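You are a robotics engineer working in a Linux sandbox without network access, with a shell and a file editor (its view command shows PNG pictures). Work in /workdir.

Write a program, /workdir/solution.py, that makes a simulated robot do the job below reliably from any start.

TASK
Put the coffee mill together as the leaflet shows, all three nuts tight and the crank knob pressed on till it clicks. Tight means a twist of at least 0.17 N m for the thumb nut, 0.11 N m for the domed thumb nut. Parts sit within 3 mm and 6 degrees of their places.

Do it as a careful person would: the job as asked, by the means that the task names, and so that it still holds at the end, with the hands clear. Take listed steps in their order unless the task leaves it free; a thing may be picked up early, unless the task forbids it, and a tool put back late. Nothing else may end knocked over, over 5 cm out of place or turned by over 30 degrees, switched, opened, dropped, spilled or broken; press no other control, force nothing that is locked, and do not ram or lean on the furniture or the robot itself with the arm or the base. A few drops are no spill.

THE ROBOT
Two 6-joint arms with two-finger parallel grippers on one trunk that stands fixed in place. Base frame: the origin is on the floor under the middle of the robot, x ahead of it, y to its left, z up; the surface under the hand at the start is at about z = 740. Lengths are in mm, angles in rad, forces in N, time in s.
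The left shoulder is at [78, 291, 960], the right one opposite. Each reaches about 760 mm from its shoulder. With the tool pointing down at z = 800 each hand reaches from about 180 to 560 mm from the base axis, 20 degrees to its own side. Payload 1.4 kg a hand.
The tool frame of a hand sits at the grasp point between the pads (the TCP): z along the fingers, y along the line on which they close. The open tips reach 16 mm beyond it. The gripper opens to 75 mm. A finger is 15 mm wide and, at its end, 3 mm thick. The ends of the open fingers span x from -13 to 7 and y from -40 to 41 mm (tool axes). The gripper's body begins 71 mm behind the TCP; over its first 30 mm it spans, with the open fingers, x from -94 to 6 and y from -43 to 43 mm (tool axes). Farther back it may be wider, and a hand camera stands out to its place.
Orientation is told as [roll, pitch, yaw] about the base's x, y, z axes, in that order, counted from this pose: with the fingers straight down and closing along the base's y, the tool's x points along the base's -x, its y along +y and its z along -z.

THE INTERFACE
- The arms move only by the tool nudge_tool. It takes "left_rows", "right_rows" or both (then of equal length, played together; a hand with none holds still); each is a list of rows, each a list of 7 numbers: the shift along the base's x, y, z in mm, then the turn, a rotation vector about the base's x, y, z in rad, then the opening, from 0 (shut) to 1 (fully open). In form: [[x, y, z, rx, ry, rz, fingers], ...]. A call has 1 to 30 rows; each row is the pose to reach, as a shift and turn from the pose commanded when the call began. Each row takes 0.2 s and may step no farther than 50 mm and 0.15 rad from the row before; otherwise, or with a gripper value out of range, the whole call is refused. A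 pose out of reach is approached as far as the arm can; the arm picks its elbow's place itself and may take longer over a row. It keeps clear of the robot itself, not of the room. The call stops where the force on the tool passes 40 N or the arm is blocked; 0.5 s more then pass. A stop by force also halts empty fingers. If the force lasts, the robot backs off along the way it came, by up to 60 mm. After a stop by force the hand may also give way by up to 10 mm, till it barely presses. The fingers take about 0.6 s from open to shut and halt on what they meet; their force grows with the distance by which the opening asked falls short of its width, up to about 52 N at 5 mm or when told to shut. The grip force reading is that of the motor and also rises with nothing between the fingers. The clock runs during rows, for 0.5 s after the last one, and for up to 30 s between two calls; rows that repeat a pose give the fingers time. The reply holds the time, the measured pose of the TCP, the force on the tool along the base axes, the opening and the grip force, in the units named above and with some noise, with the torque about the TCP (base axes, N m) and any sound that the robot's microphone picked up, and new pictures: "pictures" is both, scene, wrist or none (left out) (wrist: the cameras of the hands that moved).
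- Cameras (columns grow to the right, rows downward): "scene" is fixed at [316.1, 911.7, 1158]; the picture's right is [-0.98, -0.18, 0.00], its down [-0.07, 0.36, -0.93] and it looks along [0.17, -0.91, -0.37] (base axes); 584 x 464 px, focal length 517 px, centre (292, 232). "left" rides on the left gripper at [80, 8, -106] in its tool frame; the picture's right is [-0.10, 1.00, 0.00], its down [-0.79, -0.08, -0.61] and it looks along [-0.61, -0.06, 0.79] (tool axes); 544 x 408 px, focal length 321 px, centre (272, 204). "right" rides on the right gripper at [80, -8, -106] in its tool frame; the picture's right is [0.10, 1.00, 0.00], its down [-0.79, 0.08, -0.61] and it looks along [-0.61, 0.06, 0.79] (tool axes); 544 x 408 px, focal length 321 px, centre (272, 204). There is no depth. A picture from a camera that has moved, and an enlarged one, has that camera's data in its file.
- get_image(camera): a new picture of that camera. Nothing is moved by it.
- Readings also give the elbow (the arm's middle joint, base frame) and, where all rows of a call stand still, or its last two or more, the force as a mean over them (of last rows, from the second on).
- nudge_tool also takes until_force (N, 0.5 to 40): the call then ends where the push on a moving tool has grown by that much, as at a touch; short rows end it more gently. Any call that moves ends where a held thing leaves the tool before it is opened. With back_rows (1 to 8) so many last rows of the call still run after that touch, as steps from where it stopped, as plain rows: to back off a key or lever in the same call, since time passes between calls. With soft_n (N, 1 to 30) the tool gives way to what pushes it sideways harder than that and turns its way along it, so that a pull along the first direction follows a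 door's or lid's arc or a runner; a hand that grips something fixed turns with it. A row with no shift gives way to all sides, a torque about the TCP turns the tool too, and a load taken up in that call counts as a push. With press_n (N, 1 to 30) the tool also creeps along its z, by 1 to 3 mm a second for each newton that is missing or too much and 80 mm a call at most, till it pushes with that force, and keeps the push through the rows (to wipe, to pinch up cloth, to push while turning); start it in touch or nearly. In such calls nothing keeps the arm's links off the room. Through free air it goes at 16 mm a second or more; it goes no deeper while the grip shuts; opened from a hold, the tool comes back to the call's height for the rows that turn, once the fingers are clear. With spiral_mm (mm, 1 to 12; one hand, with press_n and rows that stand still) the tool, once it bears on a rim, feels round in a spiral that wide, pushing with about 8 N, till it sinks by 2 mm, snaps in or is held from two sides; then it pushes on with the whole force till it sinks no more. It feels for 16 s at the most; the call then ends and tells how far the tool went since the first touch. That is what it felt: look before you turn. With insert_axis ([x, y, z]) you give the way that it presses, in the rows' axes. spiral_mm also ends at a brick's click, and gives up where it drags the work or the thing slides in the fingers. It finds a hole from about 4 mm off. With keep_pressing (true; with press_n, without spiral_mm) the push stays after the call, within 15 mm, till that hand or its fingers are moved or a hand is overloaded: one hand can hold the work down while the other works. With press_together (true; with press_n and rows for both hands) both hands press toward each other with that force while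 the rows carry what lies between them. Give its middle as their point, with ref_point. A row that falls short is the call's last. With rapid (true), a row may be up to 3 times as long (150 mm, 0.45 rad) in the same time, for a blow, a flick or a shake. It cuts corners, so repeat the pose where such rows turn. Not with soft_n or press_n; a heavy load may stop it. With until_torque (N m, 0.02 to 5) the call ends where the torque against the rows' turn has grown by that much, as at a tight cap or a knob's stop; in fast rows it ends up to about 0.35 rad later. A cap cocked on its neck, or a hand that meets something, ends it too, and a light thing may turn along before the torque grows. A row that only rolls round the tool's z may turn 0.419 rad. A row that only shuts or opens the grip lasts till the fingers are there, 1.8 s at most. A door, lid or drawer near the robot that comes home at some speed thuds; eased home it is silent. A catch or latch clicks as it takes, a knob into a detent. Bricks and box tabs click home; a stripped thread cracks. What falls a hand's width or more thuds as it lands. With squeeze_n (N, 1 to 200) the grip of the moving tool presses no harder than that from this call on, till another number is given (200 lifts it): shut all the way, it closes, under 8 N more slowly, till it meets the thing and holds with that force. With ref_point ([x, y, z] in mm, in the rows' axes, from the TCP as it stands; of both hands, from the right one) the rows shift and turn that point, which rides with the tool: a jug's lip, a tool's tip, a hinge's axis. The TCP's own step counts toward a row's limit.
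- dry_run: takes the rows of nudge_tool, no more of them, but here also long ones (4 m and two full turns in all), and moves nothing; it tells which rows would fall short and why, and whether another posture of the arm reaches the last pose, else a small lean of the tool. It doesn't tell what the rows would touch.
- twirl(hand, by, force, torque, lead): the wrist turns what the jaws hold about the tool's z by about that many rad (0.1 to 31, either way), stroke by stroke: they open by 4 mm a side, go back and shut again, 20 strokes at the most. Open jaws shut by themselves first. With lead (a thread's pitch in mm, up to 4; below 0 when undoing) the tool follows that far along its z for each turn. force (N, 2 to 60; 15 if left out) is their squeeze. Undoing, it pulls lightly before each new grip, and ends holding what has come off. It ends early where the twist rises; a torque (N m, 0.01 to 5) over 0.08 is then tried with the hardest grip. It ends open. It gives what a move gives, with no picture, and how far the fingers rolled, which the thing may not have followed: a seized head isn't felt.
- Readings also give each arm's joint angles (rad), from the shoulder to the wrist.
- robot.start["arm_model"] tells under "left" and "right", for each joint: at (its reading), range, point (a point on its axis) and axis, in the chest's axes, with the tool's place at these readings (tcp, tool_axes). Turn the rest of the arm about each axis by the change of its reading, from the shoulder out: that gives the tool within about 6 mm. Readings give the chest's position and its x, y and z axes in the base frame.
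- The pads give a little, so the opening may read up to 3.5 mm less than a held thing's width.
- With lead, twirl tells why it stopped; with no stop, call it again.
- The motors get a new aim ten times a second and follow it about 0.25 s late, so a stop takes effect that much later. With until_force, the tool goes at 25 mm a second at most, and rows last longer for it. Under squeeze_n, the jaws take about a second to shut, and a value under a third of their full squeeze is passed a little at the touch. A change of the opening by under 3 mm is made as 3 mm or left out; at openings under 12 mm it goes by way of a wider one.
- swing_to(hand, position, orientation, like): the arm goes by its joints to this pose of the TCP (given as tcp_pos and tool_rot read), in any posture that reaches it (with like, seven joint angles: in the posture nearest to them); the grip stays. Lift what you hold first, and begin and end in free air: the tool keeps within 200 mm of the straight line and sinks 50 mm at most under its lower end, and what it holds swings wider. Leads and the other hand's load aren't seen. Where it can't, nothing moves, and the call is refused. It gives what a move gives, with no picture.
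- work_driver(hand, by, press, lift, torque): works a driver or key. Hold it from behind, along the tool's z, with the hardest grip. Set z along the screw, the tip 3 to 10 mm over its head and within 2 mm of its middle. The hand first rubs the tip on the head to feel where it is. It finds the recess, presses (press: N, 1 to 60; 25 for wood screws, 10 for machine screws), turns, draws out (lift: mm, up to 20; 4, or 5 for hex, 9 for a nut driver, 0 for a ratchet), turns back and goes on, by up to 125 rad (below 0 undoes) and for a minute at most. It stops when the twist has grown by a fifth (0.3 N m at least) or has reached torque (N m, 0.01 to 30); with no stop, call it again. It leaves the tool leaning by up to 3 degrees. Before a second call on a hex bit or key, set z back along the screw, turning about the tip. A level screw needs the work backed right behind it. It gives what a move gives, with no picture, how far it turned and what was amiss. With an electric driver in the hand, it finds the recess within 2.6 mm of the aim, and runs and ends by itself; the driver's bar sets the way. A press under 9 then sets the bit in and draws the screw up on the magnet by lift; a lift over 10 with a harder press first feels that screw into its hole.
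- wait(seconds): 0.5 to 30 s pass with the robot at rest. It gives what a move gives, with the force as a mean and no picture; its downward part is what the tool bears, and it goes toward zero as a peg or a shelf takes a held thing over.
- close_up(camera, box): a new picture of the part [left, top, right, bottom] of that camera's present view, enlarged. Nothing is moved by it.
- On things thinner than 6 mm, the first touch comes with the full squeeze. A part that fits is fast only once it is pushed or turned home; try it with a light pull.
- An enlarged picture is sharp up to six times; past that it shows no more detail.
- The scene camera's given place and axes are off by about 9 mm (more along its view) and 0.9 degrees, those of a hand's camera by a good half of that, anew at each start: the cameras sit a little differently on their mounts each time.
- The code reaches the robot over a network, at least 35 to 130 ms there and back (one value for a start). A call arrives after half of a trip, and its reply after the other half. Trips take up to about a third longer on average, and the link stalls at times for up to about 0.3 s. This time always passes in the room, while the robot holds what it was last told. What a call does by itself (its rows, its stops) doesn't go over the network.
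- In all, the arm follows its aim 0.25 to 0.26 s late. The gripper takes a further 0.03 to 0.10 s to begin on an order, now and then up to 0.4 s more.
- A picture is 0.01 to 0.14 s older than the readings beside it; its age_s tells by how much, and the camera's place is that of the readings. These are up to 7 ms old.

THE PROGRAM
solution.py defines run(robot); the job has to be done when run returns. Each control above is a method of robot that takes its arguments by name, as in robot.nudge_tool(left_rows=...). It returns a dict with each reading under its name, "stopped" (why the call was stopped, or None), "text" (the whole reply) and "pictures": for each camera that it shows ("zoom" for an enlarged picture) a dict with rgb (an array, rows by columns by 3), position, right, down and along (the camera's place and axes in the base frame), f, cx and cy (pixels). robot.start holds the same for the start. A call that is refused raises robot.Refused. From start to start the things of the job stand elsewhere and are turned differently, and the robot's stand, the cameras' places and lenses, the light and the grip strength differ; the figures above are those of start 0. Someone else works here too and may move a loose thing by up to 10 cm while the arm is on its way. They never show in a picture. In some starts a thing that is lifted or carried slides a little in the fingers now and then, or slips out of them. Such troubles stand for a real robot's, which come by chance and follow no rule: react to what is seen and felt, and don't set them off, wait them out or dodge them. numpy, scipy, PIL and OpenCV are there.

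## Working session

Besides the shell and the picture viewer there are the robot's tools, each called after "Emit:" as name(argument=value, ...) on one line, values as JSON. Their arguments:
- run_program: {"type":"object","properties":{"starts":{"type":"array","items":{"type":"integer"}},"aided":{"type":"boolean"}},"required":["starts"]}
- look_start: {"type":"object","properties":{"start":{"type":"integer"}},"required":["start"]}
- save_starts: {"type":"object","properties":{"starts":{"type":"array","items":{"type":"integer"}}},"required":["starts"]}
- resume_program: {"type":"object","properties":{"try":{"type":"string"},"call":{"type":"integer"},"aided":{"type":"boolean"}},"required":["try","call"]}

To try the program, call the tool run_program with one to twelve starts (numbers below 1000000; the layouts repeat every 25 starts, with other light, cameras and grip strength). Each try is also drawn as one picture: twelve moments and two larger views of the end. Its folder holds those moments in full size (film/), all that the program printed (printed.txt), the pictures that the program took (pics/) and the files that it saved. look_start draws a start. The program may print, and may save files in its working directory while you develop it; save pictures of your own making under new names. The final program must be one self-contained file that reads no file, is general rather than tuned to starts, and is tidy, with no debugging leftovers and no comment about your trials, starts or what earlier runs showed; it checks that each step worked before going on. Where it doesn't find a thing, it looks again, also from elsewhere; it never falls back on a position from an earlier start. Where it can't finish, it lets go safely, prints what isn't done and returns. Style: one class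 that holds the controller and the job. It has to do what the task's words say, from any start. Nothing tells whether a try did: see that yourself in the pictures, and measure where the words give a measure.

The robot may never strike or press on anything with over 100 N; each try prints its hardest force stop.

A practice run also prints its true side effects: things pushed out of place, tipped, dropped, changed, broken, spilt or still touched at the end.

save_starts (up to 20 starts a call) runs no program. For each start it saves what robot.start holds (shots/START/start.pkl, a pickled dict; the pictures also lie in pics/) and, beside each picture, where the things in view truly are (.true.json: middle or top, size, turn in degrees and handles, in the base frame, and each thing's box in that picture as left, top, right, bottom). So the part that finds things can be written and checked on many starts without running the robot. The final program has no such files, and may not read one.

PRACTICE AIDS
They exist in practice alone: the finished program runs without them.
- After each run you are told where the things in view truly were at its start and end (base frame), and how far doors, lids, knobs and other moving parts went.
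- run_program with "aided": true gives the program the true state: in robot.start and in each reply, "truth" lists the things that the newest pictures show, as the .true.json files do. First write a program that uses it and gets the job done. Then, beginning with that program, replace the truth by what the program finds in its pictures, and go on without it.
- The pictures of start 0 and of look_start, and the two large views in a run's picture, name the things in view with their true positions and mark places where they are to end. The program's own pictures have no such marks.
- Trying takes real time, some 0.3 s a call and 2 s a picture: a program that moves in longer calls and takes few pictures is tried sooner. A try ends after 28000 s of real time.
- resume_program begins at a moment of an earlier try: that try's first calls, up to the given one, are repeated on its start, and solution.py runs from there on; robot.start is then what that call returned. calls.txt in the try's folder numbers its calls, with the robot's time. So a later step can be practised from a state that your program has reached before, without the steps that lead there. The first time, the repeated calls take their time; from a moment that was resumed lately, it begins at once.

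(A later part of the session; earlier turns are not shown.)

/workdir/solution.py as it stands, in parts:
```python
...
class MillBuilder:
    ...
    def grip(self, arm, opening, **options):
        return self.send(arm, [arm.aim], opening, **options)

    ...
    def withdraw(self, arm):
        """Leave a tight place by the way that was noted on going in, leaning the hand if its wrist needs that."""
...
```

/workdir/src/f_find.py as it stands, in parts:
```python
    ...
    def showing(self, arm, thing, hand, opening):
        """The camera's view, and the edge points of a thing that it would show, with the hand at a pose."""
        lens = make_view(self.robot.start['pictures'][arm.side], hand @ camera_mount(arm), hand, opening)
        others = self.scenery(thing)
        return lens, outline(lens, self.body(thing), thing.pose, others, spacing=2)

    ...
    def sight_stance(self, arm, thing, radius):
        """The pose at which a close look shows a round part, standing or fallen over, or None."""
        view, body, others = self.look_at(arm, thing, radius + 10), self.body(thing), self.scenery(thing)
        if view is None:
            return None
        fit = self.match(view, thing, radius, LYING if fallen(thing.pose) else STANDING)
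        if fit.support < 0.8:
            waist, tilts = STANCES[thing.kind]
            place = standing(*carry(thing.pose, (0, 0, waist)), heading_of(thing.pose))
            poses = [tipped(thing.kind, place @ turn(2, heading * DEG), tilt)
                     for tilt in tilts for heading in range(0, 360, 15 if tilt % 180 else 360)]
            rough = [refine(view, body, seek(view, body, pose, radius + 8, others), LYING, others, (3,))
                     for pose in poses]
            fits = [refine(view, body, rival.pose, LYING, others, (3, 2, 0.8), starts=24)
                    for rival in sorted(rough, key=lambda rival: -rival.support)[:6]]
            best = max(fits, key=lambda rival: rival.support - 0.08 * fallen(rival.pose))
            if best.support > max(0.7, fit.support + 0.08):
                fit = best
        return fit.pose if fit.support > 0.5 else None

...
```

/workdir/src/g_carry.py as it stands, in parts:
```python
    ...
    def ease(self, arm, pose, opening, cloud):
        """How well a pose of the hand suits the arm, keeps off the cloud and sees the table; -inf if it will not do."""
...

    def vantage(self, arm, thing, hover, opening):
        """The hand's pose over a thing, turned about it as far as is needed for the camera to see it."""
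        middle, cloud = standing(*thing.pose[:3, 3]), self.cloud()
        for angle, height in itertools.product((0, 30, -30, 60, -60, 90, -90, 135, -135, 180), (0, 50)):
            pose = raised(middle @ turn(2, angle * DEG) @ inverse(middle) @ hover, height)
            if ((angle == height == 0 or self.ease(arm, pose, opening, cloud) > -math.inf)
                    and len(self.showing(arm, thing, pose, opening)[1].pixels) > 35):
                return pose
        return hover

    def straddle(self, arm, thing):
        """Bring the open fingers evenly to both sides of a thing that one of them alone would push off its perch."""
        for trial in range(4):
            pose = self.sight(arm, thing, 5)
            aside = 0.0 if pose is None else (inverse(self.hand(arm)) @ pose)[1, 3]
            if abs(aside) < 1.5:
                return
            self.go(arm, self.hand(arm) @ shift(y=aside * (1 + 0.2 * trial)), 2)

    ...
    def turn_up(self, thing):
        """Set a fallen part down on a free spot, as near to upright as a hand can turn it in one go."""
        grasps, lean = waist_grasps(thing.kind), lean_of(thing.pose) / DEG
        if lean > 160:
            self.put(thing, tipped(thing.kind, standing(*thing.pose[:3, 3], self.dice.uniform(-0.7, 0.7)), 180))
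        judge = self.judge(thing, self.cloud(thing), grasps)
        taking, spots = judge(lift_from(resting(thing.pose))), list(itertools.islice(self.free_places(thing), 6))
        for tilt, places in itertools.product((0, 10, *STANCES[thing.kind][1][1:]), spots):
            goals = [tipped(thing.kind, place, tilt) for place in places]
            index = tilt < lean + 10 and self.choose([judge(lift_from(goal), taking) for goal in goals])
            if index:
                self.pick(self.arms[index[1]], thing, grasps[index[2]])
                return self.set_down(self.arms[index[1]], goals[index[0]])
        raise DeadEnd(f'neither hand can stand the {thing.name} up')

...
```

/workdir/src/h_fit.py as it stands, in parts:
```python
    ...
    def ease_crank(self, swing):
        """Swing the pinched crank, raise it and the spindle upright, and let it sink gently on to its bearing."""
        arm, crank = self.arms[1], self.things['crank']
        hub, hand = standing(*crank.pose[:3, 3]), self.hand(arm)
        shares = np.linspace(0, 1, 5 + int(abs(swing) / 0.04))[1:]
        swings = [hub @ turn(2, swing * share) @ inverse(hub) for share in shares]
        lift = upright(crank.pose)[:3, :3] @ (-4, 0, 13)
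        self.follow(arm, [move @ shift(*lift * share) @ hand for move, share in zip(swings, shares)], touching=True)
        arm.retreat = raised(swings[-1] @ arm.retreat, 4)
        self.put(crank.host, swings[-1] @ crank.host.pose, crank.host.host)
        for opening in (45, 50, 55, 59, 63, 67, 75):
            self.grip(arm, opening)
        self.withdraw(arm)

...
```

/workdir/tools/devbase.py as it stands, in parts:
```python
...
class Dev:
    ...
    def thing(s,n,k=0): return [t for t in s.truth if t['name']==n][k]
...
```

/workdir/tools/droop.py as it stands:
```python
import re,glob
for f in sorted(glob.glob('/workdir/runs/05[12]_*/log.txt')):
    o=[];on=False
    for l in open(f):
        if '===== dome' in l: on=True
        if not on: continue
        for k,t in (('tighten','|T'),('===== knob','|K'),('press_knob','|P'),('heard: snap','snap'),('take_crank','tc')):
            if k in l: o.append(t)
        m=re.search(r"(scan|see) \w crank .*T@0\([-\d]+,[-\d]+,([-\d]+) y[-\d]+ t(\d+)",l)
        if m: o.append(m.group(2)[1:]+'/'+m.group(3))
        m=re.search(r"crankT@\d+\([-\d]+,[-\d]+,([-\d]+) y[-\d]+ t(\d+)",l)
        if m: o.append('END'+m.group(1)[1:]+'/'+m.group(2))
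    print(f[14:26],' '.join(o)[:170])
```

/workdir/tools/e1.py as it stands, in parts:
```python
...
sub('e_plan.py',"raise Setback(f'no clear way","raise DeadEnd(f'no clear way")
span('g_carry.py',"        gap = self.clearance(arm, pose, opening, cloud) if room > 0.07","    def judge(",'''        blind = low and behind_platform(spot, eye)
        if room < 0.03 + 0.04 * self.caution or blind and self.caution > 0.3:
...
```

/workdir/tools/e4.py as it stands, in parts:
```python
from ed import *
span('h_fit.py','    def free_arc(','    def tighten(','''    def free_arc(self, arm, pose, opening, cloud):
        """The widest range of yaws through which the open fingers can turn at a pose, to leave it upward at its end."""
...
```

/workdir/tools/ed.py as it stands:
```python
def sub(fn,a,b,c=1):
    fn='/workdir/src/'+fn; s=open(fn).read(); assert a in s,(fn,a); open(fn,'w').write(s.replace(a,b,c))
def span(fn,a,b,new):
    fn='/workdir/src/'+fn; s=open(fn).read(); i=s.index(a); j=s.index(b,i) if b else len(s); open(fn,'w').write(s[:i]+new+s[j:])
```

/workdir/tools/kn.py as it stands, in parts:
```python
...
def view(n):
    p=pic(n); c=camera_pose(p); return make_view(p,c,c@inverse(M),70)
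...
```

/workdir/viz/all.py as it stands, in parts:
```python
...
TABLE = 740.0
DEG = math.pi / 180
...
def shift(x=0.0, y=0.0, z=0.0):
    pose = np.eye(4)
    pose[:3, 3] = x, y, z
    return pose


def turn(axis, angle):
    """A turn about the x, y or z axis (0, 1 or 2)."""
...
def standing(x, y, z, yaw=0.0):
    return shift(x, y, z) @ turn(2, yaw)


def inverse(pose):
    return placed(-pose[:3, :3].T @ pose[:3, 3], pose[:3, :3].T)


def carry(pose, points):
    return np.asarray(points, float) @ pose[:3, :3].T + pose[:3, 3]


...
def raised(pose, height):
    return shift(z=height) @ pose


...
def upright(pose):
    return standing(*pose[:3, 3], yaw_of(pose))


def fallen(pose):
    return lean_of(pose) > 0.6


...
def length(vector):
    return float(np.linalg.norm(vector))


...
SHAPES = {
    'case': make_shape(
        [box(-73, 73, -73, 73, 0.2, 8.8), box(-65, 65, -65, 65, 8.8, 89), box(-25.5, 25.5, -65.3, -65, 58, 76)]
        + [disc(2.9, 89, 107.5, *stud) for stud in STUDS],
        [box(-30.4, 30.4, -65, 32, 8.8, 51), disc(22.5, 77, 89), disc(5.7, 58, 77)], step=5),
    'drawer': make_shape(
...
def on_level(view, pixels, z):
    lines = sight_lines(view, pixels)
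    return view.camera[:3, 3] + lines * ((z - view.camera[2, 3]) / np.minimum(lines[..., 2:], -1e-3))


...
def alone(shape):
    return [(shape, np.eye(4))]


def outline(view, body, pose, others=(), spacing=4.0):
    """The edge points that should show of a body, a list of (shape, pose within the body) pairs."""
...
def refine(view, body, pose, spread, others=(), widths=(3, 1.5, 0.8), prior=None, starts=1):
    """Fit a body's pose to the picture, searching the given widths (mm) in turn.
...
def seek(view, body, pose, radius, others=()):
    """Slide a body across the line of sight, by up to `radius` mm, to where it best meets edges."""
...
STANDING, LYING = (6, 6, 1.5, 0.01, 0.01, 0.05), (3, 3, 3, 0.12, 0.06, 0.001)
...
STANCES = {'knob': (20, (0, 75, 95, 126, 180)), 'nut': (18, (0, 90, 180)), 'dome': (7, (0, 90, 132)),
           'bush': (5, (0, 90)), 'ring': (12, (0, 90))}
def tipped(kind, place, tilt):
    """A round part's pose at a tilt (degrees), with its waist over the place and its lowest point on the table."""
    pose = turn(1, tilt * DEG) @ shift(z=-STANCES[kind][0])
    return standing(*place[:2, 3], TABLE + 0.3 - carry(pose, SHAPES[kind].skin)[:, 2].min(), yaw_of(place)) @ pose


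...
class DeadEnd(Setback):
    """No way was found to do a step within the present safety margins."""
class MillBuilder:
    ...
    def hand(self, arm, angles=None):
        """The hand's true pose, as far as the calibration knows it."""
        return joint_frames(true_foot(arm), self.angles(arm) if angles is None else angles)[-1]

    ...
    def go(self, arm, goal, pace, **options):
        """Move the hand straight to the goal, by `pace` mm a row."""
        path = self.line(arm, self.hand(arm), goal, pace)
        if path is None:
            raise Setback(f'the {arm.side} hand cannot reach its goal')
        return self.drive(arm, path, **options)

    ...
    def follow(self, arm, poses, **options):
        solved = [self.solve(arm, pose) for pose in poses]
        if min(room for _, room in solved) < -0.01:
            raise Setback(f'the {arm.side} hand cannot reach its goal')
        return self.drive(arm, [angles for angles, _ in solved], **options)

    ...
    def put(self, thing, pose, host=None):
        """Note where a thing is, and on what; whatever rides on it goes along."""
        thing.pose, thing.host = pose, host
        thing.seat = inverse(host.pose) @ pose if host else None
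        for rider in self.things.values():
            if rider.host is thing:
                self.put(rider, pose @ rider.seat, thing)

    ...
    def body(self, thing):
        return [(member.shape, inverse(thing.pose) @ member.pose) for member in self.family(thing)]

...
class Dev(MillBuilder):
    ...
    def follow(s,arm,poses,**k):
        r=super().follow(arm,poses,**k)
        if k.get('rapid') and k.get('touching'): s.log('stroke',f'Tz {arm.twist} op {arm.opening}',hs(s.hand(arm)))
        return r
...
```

```bash
cd /workdir; python tools/droop.py; f=$(ls runs/052_*/log.txt | head -1); grep -h "crankT@" runs/05[12]_*/log.txt | cut -c1-420 | head -3; for f in runs/05[12]_*/log.txt; do grep -o "crankT@[^)]*)\|knobT@[^)]*)\|spindleT@[^)]*)\|caseT@[^)]*)\|domeT@[^)]*)" $f | tail -5 | tr '\n' ' '; echo; done
```

```text
051_start150 
051_start151 
051_start153 |T tc 91/9 |K 97/4 96/5 96/5 |P 96/5 tc 96/5 snap 97/5 END97/5
051_start154 |T tc 91/9 |K 99/3 96/5 96/5 |P 96/5 tc 96/5 snap 96/5 END96/5
051_start156 |T tc 89/11 |K 99/3 96/5 96/5 |P 96/5 tc 96/5 snap 97/5 END97/5
051_start161 |T tc 90/10 |K 98/4 94/6 95/6 |P 95/6 tc 95/6 snap 98/4 END98/4
051_start162 |T tc 92/8 |T |T tc 99/3 |K 98/4 93/7 94/6 |P 94/6 tc 94/6 snap 96/5 END96/5
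051_start163 |T tc 92/8 |K 97/4 97/5 94/7 95/6 |P 95/6 tc 95/6 snap 95/6 END95/6
051_start165 |T tc 91/9 |K 98/4 96/5 96/5 |P 96/5 tc 96/5 snap 97/4 END97/4
051_start170 |T tc 90/10 |K END94/6
051_start172 |T tc 93/8 |K 98/4 97/5 96/5 |P 96/5 tc 96/5 snap 98/4 END98/4
051_start174 |T tc 92/8 |K 99/3 99/3 98/4 |P 98/4 tc 98/4 snap 98/4 END98/4
052_start177 |T tc 92/8 |K 98/4 95/6 94/6 |P 94/6 tc 94/6 snap 96/5 END96/5
052_start180 |T tc 92/8 |K 96/5 95/6 95/6 |P 95/6 tc 95/6 snap 98/4 END98/4
052_start182 |T tc 88/12 |K 98/4 94/6 94/6 |P 94/6 tc 94/6 snap 98/4 END98/4
052_start183 |T tc 92/8 |K 98/4 98/4 94/6 94/6 |P 94/6 tc 94/6 snap 96/5 END96/5
052_start184 |T tc 91/9 |K 96/5 93/7 93/7 |P 93/7 tc 93/7 snap 96/5 END96/5
052_start185 |T tc 91/10 |K 97/4 94/6 94/6 |P 94/6 tc 94/6 snap 97/5 END97/5
052_start189 |T tc 90/10 |K 99/3 94/7 95/6 |P 95/6 tc 95/6 snap 97/4 END97/4
052_start191 |T tc 93/8 |K 99/3 96/5 96/5 |P 96/5 tc 96/5 snap 96/5 END96/5
052_start192 |T tc 89/11 |K 98/4 95/6 95/6 95/6 95/6 95/6 |P 95/6 tc 95/6 snap 97/5 tc 97/5 97/5 END97/5
052_start193 |T tc 89/11 |K 99/3 97/5 96/5 95/6 |P 95/6 tc 95/6 snap 97/4 END97/4
052_start194 |T tc 91/10 |K 98/4 96/5 95/6 |P 95/6 tc 95/6 snap 96/5 END96/5
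052_start196 
[978 2045s] caseT@0(380,174,740 y-128 t0) drawerT@0(355,194,750 y-128 t0) ringT@0(380,174,818 y135 t0) spindleT@0(380,174,800 y-41 t1) hopperT@0(379,174,830 y52 t0) lidT@0(380,174,864 y153 t0) bushT@0(380,173,886 y22 t2) wheelT@0(380,174,895 y53 t3) crankT@0(352,141,890 y-131 t10) washerT@0(507,-87,765 y8 t90) nutT@0(390,101,834 y0 t0)(371,247,834 y81 t0) domeT@0(369,-67,740 y-6 t0) knobT@0(301,-71,740 y166 t0)
[960 1962s] caseT@0(372,122,740 y-116 t0) drawerT@0(343,136,750 y-117 t0) ringT@0(372,122,818 y136 t0) spindleT@0(372,122,800 y-122 t0) hopperT@0(371,122,830 y-116 t0) lidT@0(372,122,864 y60 t0) bushT@0(372,122,886 y-146 t0) wheelT@0(224,17,0 y-31 t180) crankT@0(507,290,740 y89 t0) washerT@0(658,-129,765 y-111 t23) nutT@0(396,52,834 y108 t0)(349,192,834 y54 t0) domeT@0(348,277,740 y-60 t0) knobT@0(331,-34,740 y25 t0)
[783 1462s] caseT@0(384,143,740 y-109 t0) drawerT@0(354,153,750 y-109 t0) ringT@291(384,143,818 y-16 t0) spindleT@0(384,143,800 y-112 t1) hopperT@0(384,143,830 y-109 t0) lidT@0(384,143,864 y-128 t0) bushT@0(384,142,886 y82 t3) wheelT@0(384,142,895 y172 t5) crankT@0(371,102,897 y-109 t5) washerT@0(384,141,914 y56 t3) nutT@0(417,77,834 y-110 t0)(352,209,834 y113 t0) domeT@0(384,142,918 y-47 t1) knobT@0(357,60,902 y93 t
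caseT@0(380,174,740 y-128 t0) spindleT@0(380,174,800 y-41 t1) crankT@0(352,141,890 y-131 t10) domeT@0(369,-67,740 y-6 t0) knobT@0(301,-71,740 y166 t0) 
caseT@0(372,122,740 y-116 t0) spindleT@0(372,122,800 y-122 t0) crankT@0(507,290,740 y89 t0) domeT@0(348,277,740 y-60 t0) knobT@0(331,-34,740 y25 t0) 
caseT@0(384,143,740 y-109 t0) spindleT@0(384,143,800 y-112 t1) crankT@0(371,102,897 y-109 t5) domeT@0(384,142,918 y-47 t1) knobT@0(357,60,902 y93 t5) 
caseT@0(346,111,740 y-118 t0) spindleT@0(346,111,800 y-29 t0) crankT@0(327,74,896 y-118 t5) domeT@0(346,111,918 y-128 t0) knobT@0(306,35,901 y125 t5) 
caseT@0(343,85,740 y-124 t0) spindleT@0(343,84,800 y-35 t1) crankT@0(320,49,897 y-124 t5) domeT@0(342,84,918 y-156 t1) knobT@0(295,12,902 y43 t5) 
caseT@0(357,78,740 y-111 t0) spindleT@0(357,79,800 y-23 t0) crankT@0(342,40,898 y-112 t4) domeT@0(358,79,918 y24 t0) knobT@0(326,-1,903 y21 t4) 
caseT@0(362,150,740 y-109 t0) spindleT@0(362,149,800 y-109 t1) crankT@0(348,109,896 y-109 t5) domeT@0(362,148,918 y-27 t1) knobT@0(334,67,902 y-117 t5) 
caseT@0(401,155,740 y-86 t0) spindleT@0(401,154,800 y-86 t1) crankT@0(404,112,895 y-86 t6) domeT@0(401,153,918 y86 t1) knobT@0(406,67,900 y-21 t6) 
caseT@0(369,115,740 y-103 t0) spindleT@0(369,115,800 y-105 t1) crankT@0(361,74,897 y-103 t4) domeT@0(370,115,918 y119 t1) knobT@0(351,31,902 y-62 t4) 
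caseT@0(377,68,740 y-89 t0) spindleT@0(378,66,800 y-90 t1) crankT@0(378,23,894 y-90 t6) domeT@0(378,65,918 y59 t1) knobT@0(322,-36,738 y148 t174) 
caseT@0(373,152,740 y-93 t0) spindleT@0(373,152,800 y-94 t0) crankT@0(371,111,898 y-94 t4) domeT@0(373,152,918 y-33 t0) knobT@0(368,66,903 y-60 t4) 
caseT@0(357,70,740 y-118 t0) spindleT@0(357,70,800 y-32 t0) crankT@0(337,33,898 y-119 t4) domeT@0(357,70,918 y-174 t0) knobT@0(316,-6,904 y-158 t4) 
caseT@0(386,148,740 y-93 t0) spindleT@0(386,148,800 y-92 t1) crankT@0(385,106,896 y-92 t5) domeT@0(386,147,918 y-93 t1) knobT@0(384,61,901 y-84 t5) 
caseT@0(359,182,740 y-100 t0) spindleT@0(359,182,800 y-101 t0) crankT@0(352,141,898 y-99 t4) domeT@0(359,182,918 y-178 t0) knobT@0(345,97,903 y90 t4) 
caseT@0(322,44,740 y-134 t0) spindleT@0(322,44,800 y-46 t0) crankT@0(292,14,898 y-135 t4) domeT@0(322,44,918 y-121 t0) knobT@0(261,-17,903 y104 t4) 
caseT@0(370,87,740 y-95 t0) spindleT@0(370,86,800 y-6 t1) crankT@0(366,44,896 y-96 t5) domeT@0(370,85,918 y159 t1) knobT@0(361,-1,901 y-104 t5) 
caseT@0(369,131,740 y-93 t0) spindleT@0(369,130,800 y-1 t1) crankT@0(369,88,896 y-91 t5) domeT@0(369,129,918 y-75 t1) knobT@0(368,44,901 y157 t5) 
caseT@0(351,133,740 y-117 t0) spindleT@0(351,134,800 y-27 t1) crankT@0(332,96,897 y-117 t5) domeT@0(350,133,918 y47 t1) knobT@0(312,57,902 y57 t5) 
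caseT@0(342,39,740 y-126 t0) spindleT@0(341,39,800 y-35 t1) crankT@0(317,4,897 y-124 t4) domeT@0(341,38,918 y-88 t1) knobT@0(292,-32,903 y-37 t4) 
caseT@0(395,141,740 y-126 t0) spindleT@0(395,140,800 y-36 t0) crankT@0(370,106,896 y-126 t5) domeT@0(395,140,918 y-53 t0) knobT@0(344,70,901 y119 t5) 
caseT@0(356,108,740 y-119 t0) spindleT@0(356,108,800 y-27 t1) crankT@0(336,71,897 y-119 t5) domeT@0(356,107,918 y-37 t1) knobT@0(315,32,902 y46 t5) 
caseT@0(337,71,740 y-126 t0) spindleT@0(337,71,800 y-38 t1) crankT@0(312,37,897 y-126 t4) domeT@0(337,71,918 y116 t1) knobT@0(286,1,902 y-78 t4) 
caseT@0(341,110,740 y-118 t0) spindleT@0(341,111,800 y-27 t0) crankT@0(322,73,896 y-117 t5) domeT@0(341,110,918 y-94 t0) knobT@0(302,33,901 y27 t5) 
caseT@0(400,170,740 y-109 t0) spindleT@0(398,170,800 y-8 t1) crankT@0(392,127,892 y-98 t8) domeT@0(395,50,740 y73 t0) knobT@0(431,-68,740 y-16 t0) 
```

View /workdir/runs/054_start207/film.png

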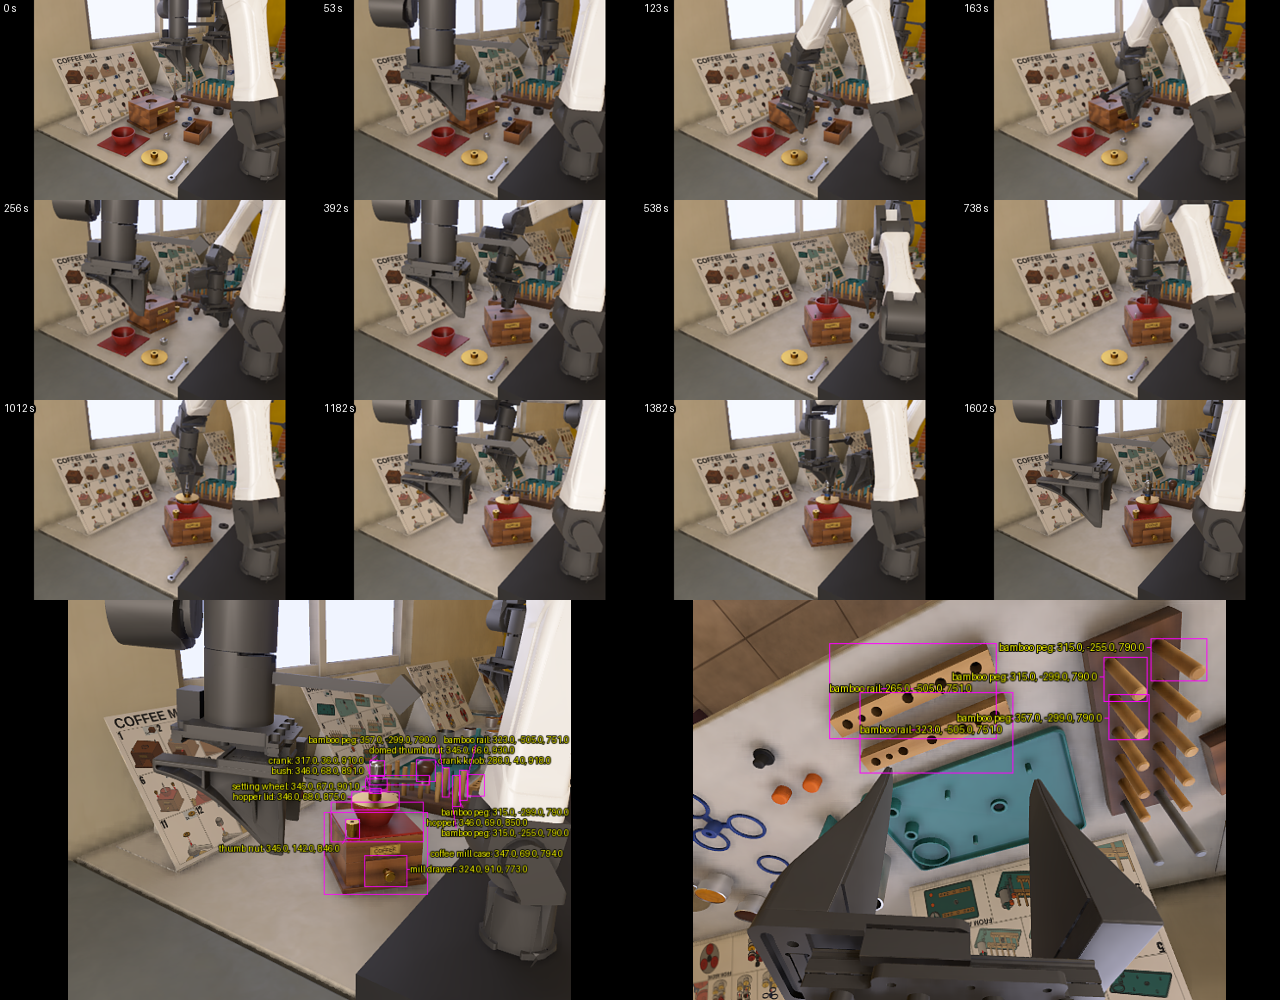

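```bash
cd /workdir; grep -n "===== knob" -A400 runs/051_start163/log.txt | grep -n "press_knob" -A60 | cut -c1-230 | head -60; cat tools/rdry.py | tail -25
```

```text
63:642-[803 1454s] press_knob 
64-643-[805 1464s]  see l case 0.67/1115 d [-0.8 -0.1  1.3 -0.3  0.  -0.8] (395.4,157.3,740.5 y-85.8 t0.2,-0.5) T@0(401,155,740 y-86 t0)
65-644-[806 1464s]  see l spindle 0.71/862 d [ 1.1 -0.3  1.1 -0.  -0.6  0.8] (396.7,156.5,801.6 y-80.3 t-0.4,-0.5) T@0(400,154,800 y-80 t1)
66-645-[807 1464s]  scan l crank ('(395.5,157.5,907.6 y-79.9 t1.7,-5.3)', array([ -1.7,  -0.3, 107. ])) T@0(407,112,895 y-80 t6)
67-646-[808 1474s]  take_crank 
68-647-[810 1478s]   see r case 0.74/1501 d [-1.3 -2.8 -1.3 -0.5 -0.2 -0.2] (394.1,154.6,739.2 y-86.0 t0.0,-0.0) T@0(401,155,740 y-86 t0)
69-648-[811 1478s]   see r spindle 0.72/1282 d [-1.8 -6.5  0.9  0.  -0.  -1.5] (392.3,148.0,800.1 y-81.6 t-0.0,-0.0) T@0(400,154,800 y-80 t1)
70-649-[812 1478s]   scan r crank ('(393.2,150.8,904.0 y-80.9 t0.8,-5.8)', array([  3.5,  -1.6, 104.7])) T@0(407,112,895 y-80 t6)
71-650-[815 1491s]  grip r {'squeeze_n': 15} 41.0 (407,56,917 y-6 p84)
72-651-[816 1492s]  !! nudge_tool None ['heard: snap']
73-652-[816 1492s]  grip r {'squeeze_n': 25} 40.0 (407,56,917 y-7 p84)
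74-653-[826 1512s]  see l case 0.71/1106 d [0.3 4.8 0.9 0.6 0.6 0.1] (394.4,159.4,740.1 y-85.8 t0.6,-0.6) T@0(401,155,740 y-86 t0)
75-654-[827 1512s]  see l spindle 0.73/849 d [ 0.1  2.6  2.8  0.2 -0.1  0.8] (395.2,161.3,803.0 y-85.9 t0.5,-0.8) T@0(401,154,800 y-86 t1)
76-655-[828 1512s]  scan l crank ('(396.2,159.8,906.7 y-85.9 t0.8,-6.1)', array([ -2.2,   0. , 106.6])) T@0(404,112,895 y-86 t6)
77-656-[828 1512s] tidy_up 
78-657-[829 1522s] END cpu 262
79-658-[830 1522s] caseT@0(401,155,740 y-86 t0) drawerT@0(368,152,750 y-86 t0) ringT@357(400,155,818 y120 t0) spindleT@0(401,154,800 y-86 t1) hopperT@0(400,155,830 y-86 t0) lidT@0(401,154,864 y-70 t0) bushT@0(401,154,886 y134 t3) 
    def set_down(s,arm,pose,host=None):
        t=arm.held; super().set_down(arm,pose,host)
        if host is None: s.put(t,t.pose@standing(*s.rng.normal(size=2)*2.5,0,s.rng.normal()*.02))
    def attempt(s,thing,step):
        s.log('=====',thing.name); s.cur=thing
        def logged(t):
            try: return step(t)
            except Setback as e: s.log('SETBACK' if str(e)!='moved' else 'mv',thing.name,e,'<',' '.join(f.name for f in traceback.extract_tb(e.__traceback__)[1:] if f.name!='wrapper')); raise
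            except Exception: s.log('CRASH',traceback.format_exc()[-900:]); raise
        return MillBuilder.attempt(s,thing,logged)
def rsetup(seed):
    n=100+seed%24; s=setup(n,RDry); s.rng=rng=np.random.default_rng(seed); s.moves=2; s.touched=set()
    cal=pickle.load(open(f'/workdir/viz/cal{100+rng.integers(24)}.pkl','rb'))['cal']
    for a,c in zip(s.arms,cal): a.calibration=c
    M=shift(400,50)@standing(*rng.normal(size=2)*5,0,rng.normal()*.01)@shift(-400,-50)
    for t in s.loose(): s.put(t,M@t.pose@standing(*rng.normal(size=2)*2,0,rng.normal()*.02))
    for t in s.things.values(): t.handled=False
    s.seen=[]; s.widen_bench(); return s
if __name__=='__main__':
  for seed in [int(a) for a in sys.argv[1:] if a!='-v']:
    s=rsetup(seed); s.log('case',ps(s.things['case'].pose)); b=io.StringIO()
    with contextlib.redirect_stdout(b): s.build()
    open(f'/workdir/viz/rdry{seed}.txt','w').write('\n'.join(s.lines))
    c=lambda k:sum(k in l for l in s.lines)
    print(seed,100+seed%24,f'{s.t:.0f}s cpu{time.process_time()-s.c0:.0f}','rel',c('relay'),'mv',c('MOVED'),'set',c('SETBACK'),'poor',c('POORVIEW'),'crash',c('CRASH'),'OK' if 'is put together' in b.getvalue() else b.getvalue().split('\n')[-2][:40],flush=True)
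```

```bash
cd /workdir/tools; cat > st.py <<'E'
import kn
from kn import *
kn.D='/workdir/runs/058_start213/pics/'
for n in (858,874,879,894,897,900,916,919):
    v=kn.view(f'{n}_zoom')
    m=v.rgb.astype(int); mask=(m[...,0]>m[...,2]+6)&(m.sum(2)<230)&(m[...,0]>1.25*m[...,1])
    mask=cv2.morphologyEx(mask.astype(np.uint8),cv2.MORPH_CLOSE,np.ones((15,15))); k,l,st,ce=cv2.connectedComponentsWithStats(mask)
    if k<2: print(n,'none'); continue
    i=1+np.argmin([np.hypot(*(ce[j]-v.size/2))+1e3*(st[j,4]<3000) for j in range(1,k)])
    p=on_level(v,ce[i],760.); b=alone(SHAPES['knob']); pose=standing(p[0],p[1],740)
    line=v.camera[:3,3]-p; ob=math.acos(line[2]/length(line))/DEG
    fit=refine(v,b,seek(v,b,pose,10),STANDING,(),(4,3,2,.8),pose,24)
    o=[]
    for tilt in STANCES['knob'][1]:
        poses=[tipped('knob',standing(*p)@turn(2,h*DEG),tilt) for h in range(0,360,15 if tilt%180 else 360)]
        rough=sorted([refine(v,b,seek(v,b,q,18),LYING,(),(3,)) for q in poses],key=lambda r:-r.support)[:3]
        f=max([refine(v,b,r.pose,LYING,(),(3,2,.8),starts=24) for r in rough],key=lambda r:r.support); o.append(f'{tilt}:{f.support:.2f}/{f.count}')
    print(n,f'oblique {ob:.0f} stand {fit.support:.2f}/{fit.count}',*o,flush=True)
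E
timeout 100 python st.py
```

```text
858 oblique 12 stand 0.79/230 0:0.92/228 75:0.61/267 95:0.50/233 126:0.64/258 180:0.94/229
874 oblique 19 stand 0.77/225 0:0.86/226 75:0.50/232 95:0.52/255 126:0.66/250 180:0.96/238
879 oblique 4 stand 0.88/216 0:0.91/217 75:0.69/226 95:0.73/184 126:0.62/216 180:0.95/237
894 oblique 65 stand 0.52/214 0:0.59/222 75:0.83/185 95:0.82/197 126:0.78/237 180:0.50/218
897 oblique 41 stand 0.60/252 0:0.59/227 75:0.71/233 95:0.77/240 126:0.73/230 180:0.67/214
900 oblique 66 stand 0.51/244 0:0.65/266 75:0.84/211 95:0.85/226 126:0.75/266 180:0.55/252
916 oblique 6 stand 0.89/212 0:0.91/214 75:0.55/268 95:0.47/245 126:0.50/278 180:0.93/233
919 oblique 36 stand 0.75/262 0:0.80/265 75:0.61/266 95:0.59/225 126:0.63/246 180:0.68/221
```

```bash
cd /workdir; cat > /tmp/e2.py <<'E'
from ed import *
sub('f_find.py', '''        """The pose at which a close look shows a round part, standing or fallen over, or None."""
''', '''        """The pose at which a close look shows a round part, standing or fallen over, or None.

        Only mishaps make a part fall, and from straight above one that stands on its head looks upright.
        """
''')
sub('f_find.py', '''        if fit.support < 0.8:
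            waist, tilts = STANCES[thing.kind]
''', '''        if fit.support < 0.8 and (fallen(thing.pose) or self.setbacks > (0 if thing.handled else 3)):
            (waist, tilts), line = STANCES[thing.kind], (view.camera - thing.pose)[:3, 3]
            tilts = [tilt for tilt in tilts if tilt < 180 or fallen(thing.pose) or line[2] < 0.88 * length(line)]
''')
span('g_carry.py', "    def vantage(self", "    def straddle(self", '''    def vantage(self, arm, thing, hover, opening):
        """The hand's pose over a thing, turned about it as far as is needed for the camera to see it."""
        middle, cloud, best, most = standing(*thing.pose[:3, 3]), self.cloud(), hover, 35
        for angle, height in itertools.product((0, 30, -30, 60, -60, 90, -90, 135, -135, 180), (0, 50)):
            pose = raised(middle @ turn(2, angle * DEG) @ inverse(middle) @ hover, height)
            if angle == height == 0 or self.ease(arm, pose, opening, cloud) > -math.inf:
                lens, edge = self.showing(arm, thing, pose, opening)
                whole = outline(lens, self.body(thing), thing.pose, spacing=2)
                if len(edge.pixels) > max(35, 0 if thing.host else 0.75 * len(whole.pixels)):
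                    return pose
                if len(edge.pixels) > most:
                    best, most = pose, len(edge.pixels)
        return best

''')
sub('g_carry.py', '''        """Set a fallen part down on a free spot, as near to upright as a hand can turn it in one go."""
''', '''        """Set a fallen part down on a free spot, as near to upright as a hand can turn it in one go.

        If no hand can, the part is taken to stand until a new look shows otherwise.
        """
''')
sub('g_carry.py', '''        raise DeadEnd(f'neither hand can stand the {thing.name} up')''',
'''        self.put(thing, standing(*carry(thing.pose, (0, 0, STANCES[thing.kind][0]))[:2], TABLE))
        raise DeadEnd(f'neither hand can stand the {thing.name} up')''')
span('h_fit.py', "        lift = upright(crank.pose)[:3, :3] @ (-4, 0, 13)", "        arm.retreat = raised(swings[-1]",
'''        lift = upright(crank.pose)[:3, :3] @ (-5, 0, 12)
        path = [move @ shift(*lift * share) @ hand for move, share in zip(swings, shares)]
        self.follow(arm, path, touching=True)
        lag = np.clip((path[-1] - self.hand(arm))[:3, 3], -4, 4)
        self.follow(arm, [shift(*lag * share) @ path[-1] for share in (0.5, 1)], touching=True)
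''')
E
PYTHONPATH=/workdir/tools python /tmp/e2.py; sed -n '/def ease_crank/,/def press_knob/p' src/h_fit.py; grep -n "ease_crank\|follow\|grip r" runs/052_start18[0-5]/log.txt | tail -0; grep -n -A14 "heard: snap" runs/052_start184/log.txt | cut -c1-200 | tail -16
```

```text
    def ease_crank(self, swing):
        """Swing the pinched crank, raise it and the spindle upright, and let it sink gently on to its bearing."""
        arm, crank = self.arms[1], self.things['crank']
        hub, hand = standing(*crank.pose[:3, 3]), self.hand(arm)
        shares = np.linspace(0, 1, 5 + int(abs(swing) / 0.04))[1:]
        swings = [hub @ turn(2, swing * share) @ inverse(hub) for share in shares]
        lift = upright(crank.pose)[:3, :3] @ (-5, 0, 12)
        path = [move @ shift(*lift * share) @ hand for move, share in zip(swings, shares)]
        self.follow(arm, path, touching=True)
        lag = np.clip((path[-1] - self.hand(arm))[:3, 3], -4, 4)
        self.follow(arm, [shift(*lag * share) @ path[-1] for share in (0.5, 1)], touching=True)
        arm.retreat = raised(swings[-1] @ arm.retreat, 4)
        self.put(crank.host, swings[-1] @ crank.host.pose, crank.host.host)
        for opening in (45, 50, 55, 59, 63, 67, 75):
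            self.grip(arm, opening)
        self.withdraw(arm)

    def press_knob(self):
696:[840 1622s]  !! nudge_tool None ['heard: snap']
697-[840 1622s]  grip r {'squeeze_n': 25} 40.0 (345,30,922 y-10 p84)
698-[851 1646s]  see l case 0.62/883 d [ 2.3  9.  -0.3  0.6  1.3 -0.8] (361.9,138.3,746.2 y-91.6 t2.1,-1.7) T@0(369,131,740 y-93 t0)
699-[852 1646s]  see l spindle 0.77/660 d [ 0.7 -2.3 -1.5 -1.7 -0.4  0.1] (364.5,133.8,804.6 y-90.0 t2.0,0.1) T@0(369,130,800 y-1 t1)
700-[853 1646s]  scan l crank ('(369.8,132.7,903.3 y-90.9 t-0.0,-3.8)', array([ 0.7,  2. , 97.4])) T@0(369,88,896 y-91 t5)
701-[853 1646s] tidy_up 
702-[855 1656s] END cpu 332
703-[856 1656s] caseT@0(369,131,740 y-93 t0) drawerT@0(336,132,750 y-93 t0) ringT@0(368,130,818 y-146 t0) spindleT@0(369,130,800 y-1 t1) hopperT@0(368,130,830 y-93 t0) lidT@0(369,130,864 y-138 t0) bus
```

```bash
cd /workdir; cat > /tmp/e3.py <<'E'
from ed import *
sub('h_fit.py', '''            self.grip(arm, opening)
        self.withdraw(arm)

    def press_knob''', '''            self.grip(arm, opening)
        self.go(arm, raised(swings[-1] @ hand, 4), 2, touching=True)
        self.withdraw(arm)

    def press_knob''')
E
PYTHONPATH=/workdir/tools python /tmp/e3.py; cat src/[a-z]_*.py > solution.py; awk 'length>120' solution.py; cd tools; (timeout 200 python rdry.py 20 > /tmp/d3.txt 2>&1 &); timeout 200 python rdry.py 16 2>&1 | tail -8; sleep 20; tail -8 /tmp/d3.txt; grep -h "SETBACK\|CRASH" ../viz/rdry16.txt ../viz/rdry20.txt | cut -c1-200
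```

```text
16 116 1478s cpu152 rel 7 mv 2 set 0 poor 0 crash 0 OK
20 120 1336s cpu76 rel 1 mv 0 set 0 poor 0 crash 0 OK
```

```bash
cd /workdir; rm -rf old/src_059; cp -r src old/src_059; cp solution.py old/final_v3.py
```

```text
(no output)
```

Emit:
run_program(starts=[232,238,241,245], aided=false)

```text
start 232: the program ran to its end; ended at 1650 s after 837 calls; force stops 0; side effects: none; picture: runs/059_start232/film.png
truly, at the start (base frame, mm): coffee mill case middle [510.0, 56.0, 794.0], turned -102.0 degrees; mill drawer middle [308.0, 51.0, 763.0], turned 3.0 degrees; grinding ring middle [323.0, -171.0, 752.0], turned 58.0 degrees; spindle middle [535.0, -157.0, 813.0], turned -77.0 degrees; hopper middle [495.0, 234.0, 760.0], turned 92.0 degrees; hopper lid middle [351.0, 254.0, 751.0], turned -144.0 degrees; bush middle [393.0, -46.0, 745.0], turned -121.0 degrees; setting wheel middle [380.0, 7.0, 744.0], turned 180.0 degrees; crank middle [260.0, 264.0, 750.0], turned -86.0 degrees; washer middle [484.0, -169.0, 774.0], turned -77.0 degrees; thumb nut middle [258.0, -157.0, 752.0], turned 174.0 degrees; thumb nut middle [479.0, -88.0, 752.0], turned 8.0 degrees; domed thumb nut middle [387.0, 133.0, 751.0], turned -134.0 degrees; crank knob middle [397.0, -112.0, 757.0], turned -3.0 degrees; bamboo peg middle [315.0, -255.0, 790.0], turned -90.0 degrees; bamboo peg middle [357.0, -255.0, 790.0], turned -90.0 degrees
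truly, at the end (base frame, mm): coffee mill case middle [350.0, 67.0, 794.0], turned -135.0 degrees; hopper middle [349.0, 67.0, 850.0], turned 45.0 degrees; hopper lid middle [350.0, 67.0, 875.0], turned 180.0 degrees; bush middle [351.0, 68.0, 891.0], turned -179.0 degrees; setting wheel middle [350.0, 67.0, 900.0], turned 93.0 degrees; crank middle [320.0, 39.0, 912.0], turned -137.0 degrees; washer middle [350.0, 66.0, 916.0], turned 118.0 degrees; thumb nut middle [350.0, -7.0, 846.0], turned 150.0 degrees; domed thumb nut middle [350.0, 67.0, 929.0], turned 23.0 degrees; crank knob middle [287.0, 9.0, 921.0], turned -22.0 degrees; bamboo rail middle [265.0, -505.0, 751.0], turned -90.0 degrees; bamboo peg middle [315.0, -299.0, 790.0], turned -90.0 degrees; bamboo rail middle [323.0, -505.0, 751.0], turned -90.0 degrees; bamboo peg middle [357.0, -299.0, 790.0], turned -90.0 degrees; bamboo peg middle [315.0, -255.0, 790.0], turned -90.0 degrees; bamboo peg middle [399.0, -299.0, 790.0], turned -90.0 degrees
knob: the right hand cannot reach the crank
The coffee mill is put together.

start 238: the program ran to its end; ended at 1548 s after 792 calls; force stops 0; side effects: none; picture: runs/059_start238/film.png
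truly, at the start (base frame, mm): coffee mill case middle [395.0, 188.0, 794.0], turned -5.0 degrees; mill drawer middle [219.0, 123.0, 763.0], turned 31.0 degrees; grinding ring middle [439.0, 34.0, 752.0], turned 56.0 degrees; spindle middle [505.0, -137.0, 813.0], turned -96.0 degrees; hopper middle [472.0, 382.0, 760.0], turned -4.0 degrees; hopper lid middle [290.0, 334.0, 751.0], turned -3.0 degrees; bush middle [269.0, -48.0, 745.0], turned 103.0 degrees; setting wheel middle [380.0, -105.0, 744.0], turned -116.0 degrees; crank middle [200.0, 371.0, 750.0], turned -82.0 degrees; washer middle [453.0, -132.0, 774.0], turned -96.0 degrees; thumb nut middle [288.0, -4.0, 752.0], turned -45.0 degrees; thumb nut middle [377.0, 29.0, 752.0], turned -87.0 degrees; domed thumb nut middle [434.0, -34.0, 751.0], turned 60.0 degrees; crank knob middle [207.0, -144.0, 757.0], turned -101.0 degrees; bamboo peg middle [265.0, -205.0, 790.0], turned -90.0 degrees; bamboo peg middle [307.0, -205.0, 790.0], turned -90.0 degrees
truly, at the end (base frame, mm): coffee mill case middle [397.0, 142.0, 794.0], turned -110.0 degrees; mill drawer middle [367.0, 153.0, 773.0], turned -110.0 degrees; hopper middle [396.0, 141.0, 850.0], turned -110.0 degrees; hopper lid middle [397.0, 142.0, 875.0], turned -66.0 degrees; setting wheel middle [397.0, 142.0, 900.0], turned -106.0 degrees; crank middle [382.0, 103.0, 912.0], turned -111.0 degrees; thumb nut middle [428.0, 75.0, 846.0], turned -67.0 degrees; domed thumb nut middle [397.0, 142.0, 929.0], turned 70.0 degrees; crank knob middle [366.0, 62.0, 921.0], turned -31.0 degrees; bamboo rail middle [273.0, -455.0, 751.0], turned -90.0 degrees; bamboo rail middle [215.0, -455.0, 751.0], turned -90.0 degrees; bamboo peg middle [265.0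, -249.0, 790.0], turned -90.0 degrees; bamboo peg middle [307.0, -249.0, 790.0], turned -90.0 degrees; bamboo peg middle [349.0, -249.0, 790.0], turned -90.0 degrees; bamboo peg middle [265.0, -205.0, 790.0], turned -90.0 degrees; drainer base middle [425.0, -455.0, 753.0], turned -90.0 degrees
The coffee mill is put together.

start 241: the program ran to its end; ended at 1611 s after 857 calls; force stops 0; side effects: none; picture: runs/059_start241/film.png
truly, at the start (base frame, mm): coffee mill case middle [491.0, 34.0, 794.0], turned 111.0 degrees; mill drawer middle [244.0, 48.0, 763.0], turned -7.0 degrees; grinding ring middle [330.0, 81.0, 752.0], turned 108.0 degrees; spindle middle [517.0, -126.0, 813.0], turned -100.0 degrees; hopper middle [519.0, 295.0, 760.0], turned -49.0 degrees; hopper lid middle [342.0, 240.0, 751.0], turned -114.0 degrees; bush middle [336.0, 136.0, 745.0], turned 176.0 degrees; setting wheel middle [459.0, -203.0, 744.0], turned -93.0 degrees; crank middle [246.0, 207.0, 750.0], turned -71.0 degrees; washer middle [466.0, -116.0, 774.0], turned -100.0 degrees; thumb nut middle [586.0, -96.0, 752.0], turned 7.0 degrees; domed thumb nut middle [321.0, -2.0, 751.0], turned -81.0 degrees; crank knob middle [340.0, -148.0, 757.0], turned 97.0 degrees; bamboo rail middle [265.0, -505.0, 751.0], turned -90.0 degrees; bamboo rail middle [323.0, -505.0, 751.0], turned -90.0 degrees; bamboo peg middle [315.0, -299.0, 790.0], turned -90.0 degrees
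truly, at the end (base frame, mm): coffee mill case middle [385.0, 115.0, 794.0], turned -87.0 degrees; mill drawer middle [353.0, 115.0, 773.0], turned -87.0 degrees; hopper middle [384.0, 115.0, 850.0], turned -88.0 degrees; hopper lid middle [384.0, 116.0, 875.0], turned -143.0 degrees; setting wheel middle [384.0, 116.0, 900.0], turned -84.0 degrees; crank middle [386.0, 74.0, 912.0], turned -88.0 degrees; thumb nut middle [439.0, 66.0, 846.0], turned 16.0 degrees; domed thumb nut middle [385.0, 115.0, 929.0], turned -32.0 degrees; crank knob middle [388.0, 30.0, 921.0], turned 160.0 degrees; bamboo rail middle [265.0, -505.0, 751.0], turned -90.0 degrees; bamboo peg middle [315.0, -299.0, 790.0], turned -90.0 degrees; bamboo rail middle [323.0, -505.0, 751.0], turned -90.0 degrees; bamboo peg middle [357.0, -299.0, 790.0], turned -90.0 degrees; bamboo peg middle [315.0, -255.0, 790.0], turned -90.0 degrees; bamboo peg middle [399.0, -299.0, 790.0], turned -90.0 degrees; bamboo peg middle [357.0, -255.0, 790.0], turned -90.0 degrees
ring: something has been moved
The coffee mill is put together.

start 245: the program ran to its end; ended at 2045 s after 1050 calls; force stops 0; side effects: none; picture: runs/059_start245/film.png
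truly, at the start (base frame, mm): coffee mill case middle [385.0, 65.0, 794.0], turned -90.0 degrees; mill drawer middle [229.0, 68.0, 763.0], turned -170.0 degrees; grinding ring middle [284.0, -79.0, 752.0], turned -26.0 degrees; spindle middle [452.0, -96.0, 813.0], turned -107.0 degrees; hopper middle [477.0, 266.0, 760.0], turned 1.0 degrees; hopper lid middle [323.0, 215.0, 751.0], turned -23.0 degrees; bush middle [215.0, -156.0, 745.0], turned -168.0 degrees; setting wheel middle [328.0, -186.0, 744.0], turned -161.0 degrees; crank middle [241.0, 263.0, 750.0], turned 89.0 degrees; washer middle [403.0, -80.0, 774.0], turned -107.0 degrees; thumb nut middle [503.0, -196.0, 752.0], turned -96.0 degrees; thumb nut middle [489.0, 107.0, 752.0], turned -102.0 degrees; domed thumb nut middle [203.0, -109.0, 751.0], turned 128.0 degrees; crank knob middle [206.0, -207.0, 757.0], turned 108.0 degrees; bamboo peg middle [307.0, -255.0, 790.0], turned -90.0 degrees; bamboo peg middle [265.0, -255.0, 790.0], turned -90.0 degrees
truly, at the end (base frame, mm): coffee mill case middle [362.0, 55.0, 794.0], turned -90.0 degrees; mill drawer middle [330.0, 56.0, 773.0], turned -90.0 degrees; hopper middle [361.0, 55.0, 850.0], turned -90.0 degrees; hopper lid middle [362.0, 55.0, 875.0], turned -51.0 degrees; setting wheel middle [362.0, 55.0, 900.0], turned -117.0 degrees; crank middle [363.0, 14.0, 912.0], turned -89.0 degrees; thumb nut middle [414.0, 3.0, 846.0], turned -53.0 degrees; thumb nut middle [310.0, 107.0, 846.0], turned -137.0 degrees; domed thumb nut middle [362.0, 55.0, 929.0], turned 145.0 degrees; crank knob middle [364.0, -31.0, 922.0], turned -9.0 degrees; bamboo peg middle [265.0, -299.0, 790.0], turned -90.0 degrees; bamboo rail middle [215.0, -505.0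, 751.0], turned -90.0 degrees; bamboo rail middle [273.0, -505.0, 751.0], turned -90.0 degrees; bamboo peg middle [307.0, -299.0, 790.0], turned -90.0 degrees; bamboo peg middle [349.0, -299.0, 790.0], turned -90.0 degrees; bamboo peg middle [265.0, -255.0, 790.0], turned -90.0 degrees
drawer: neither hand can take the drawer to its seat
hopper: the hopper does not go on
crank: something has been moved
The coffee mill is put together.
```

```bash
cd /workdir; for d in runs/059_start* runs/058_start*; do echo $d $(stat -c %y $d/pics/$(ls -tr $d/pics | head -1) | cut -c12-19) $(stat -c %y $d/film.png | cut -c12-19); done; pgrep -fa python | head; uptime; cmp solution.py old/final_v3.py && echo same
```

```text
runs/059_start232 00:00:00 00:00:00
runs/059_start238 00:00:00 00:00:00
runs/059_start241 00:00:00 00:00:00
runs/059_start245 00:00:00 00:00:00
runs/058_start212 00:00:00 00:00:00
runs/058_start213 00:00:00 00:00:00
runs/058_start214 00:00:00 00:00:00
runs/058_start215 00:00:00 00:00:00
runs/058_start216 00:00:00 00:00:00
runs/058_start217 00:00:00 00:00:00
runs/058_start218 00:00:00 00:00:00
runs/058_start219 00:00:00 00:00:00
runs/058_start220 00:00:00 00:00:00
runs/058_start221 00:00:00 00:00:00
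runs/058_start222 00:00:00 00:00:00
runs/058_start223 00:00:00 00:00:00
 18:44:59 up 22:13,  0 users,  load average: 0.20, 0.32, 0.61
same
```

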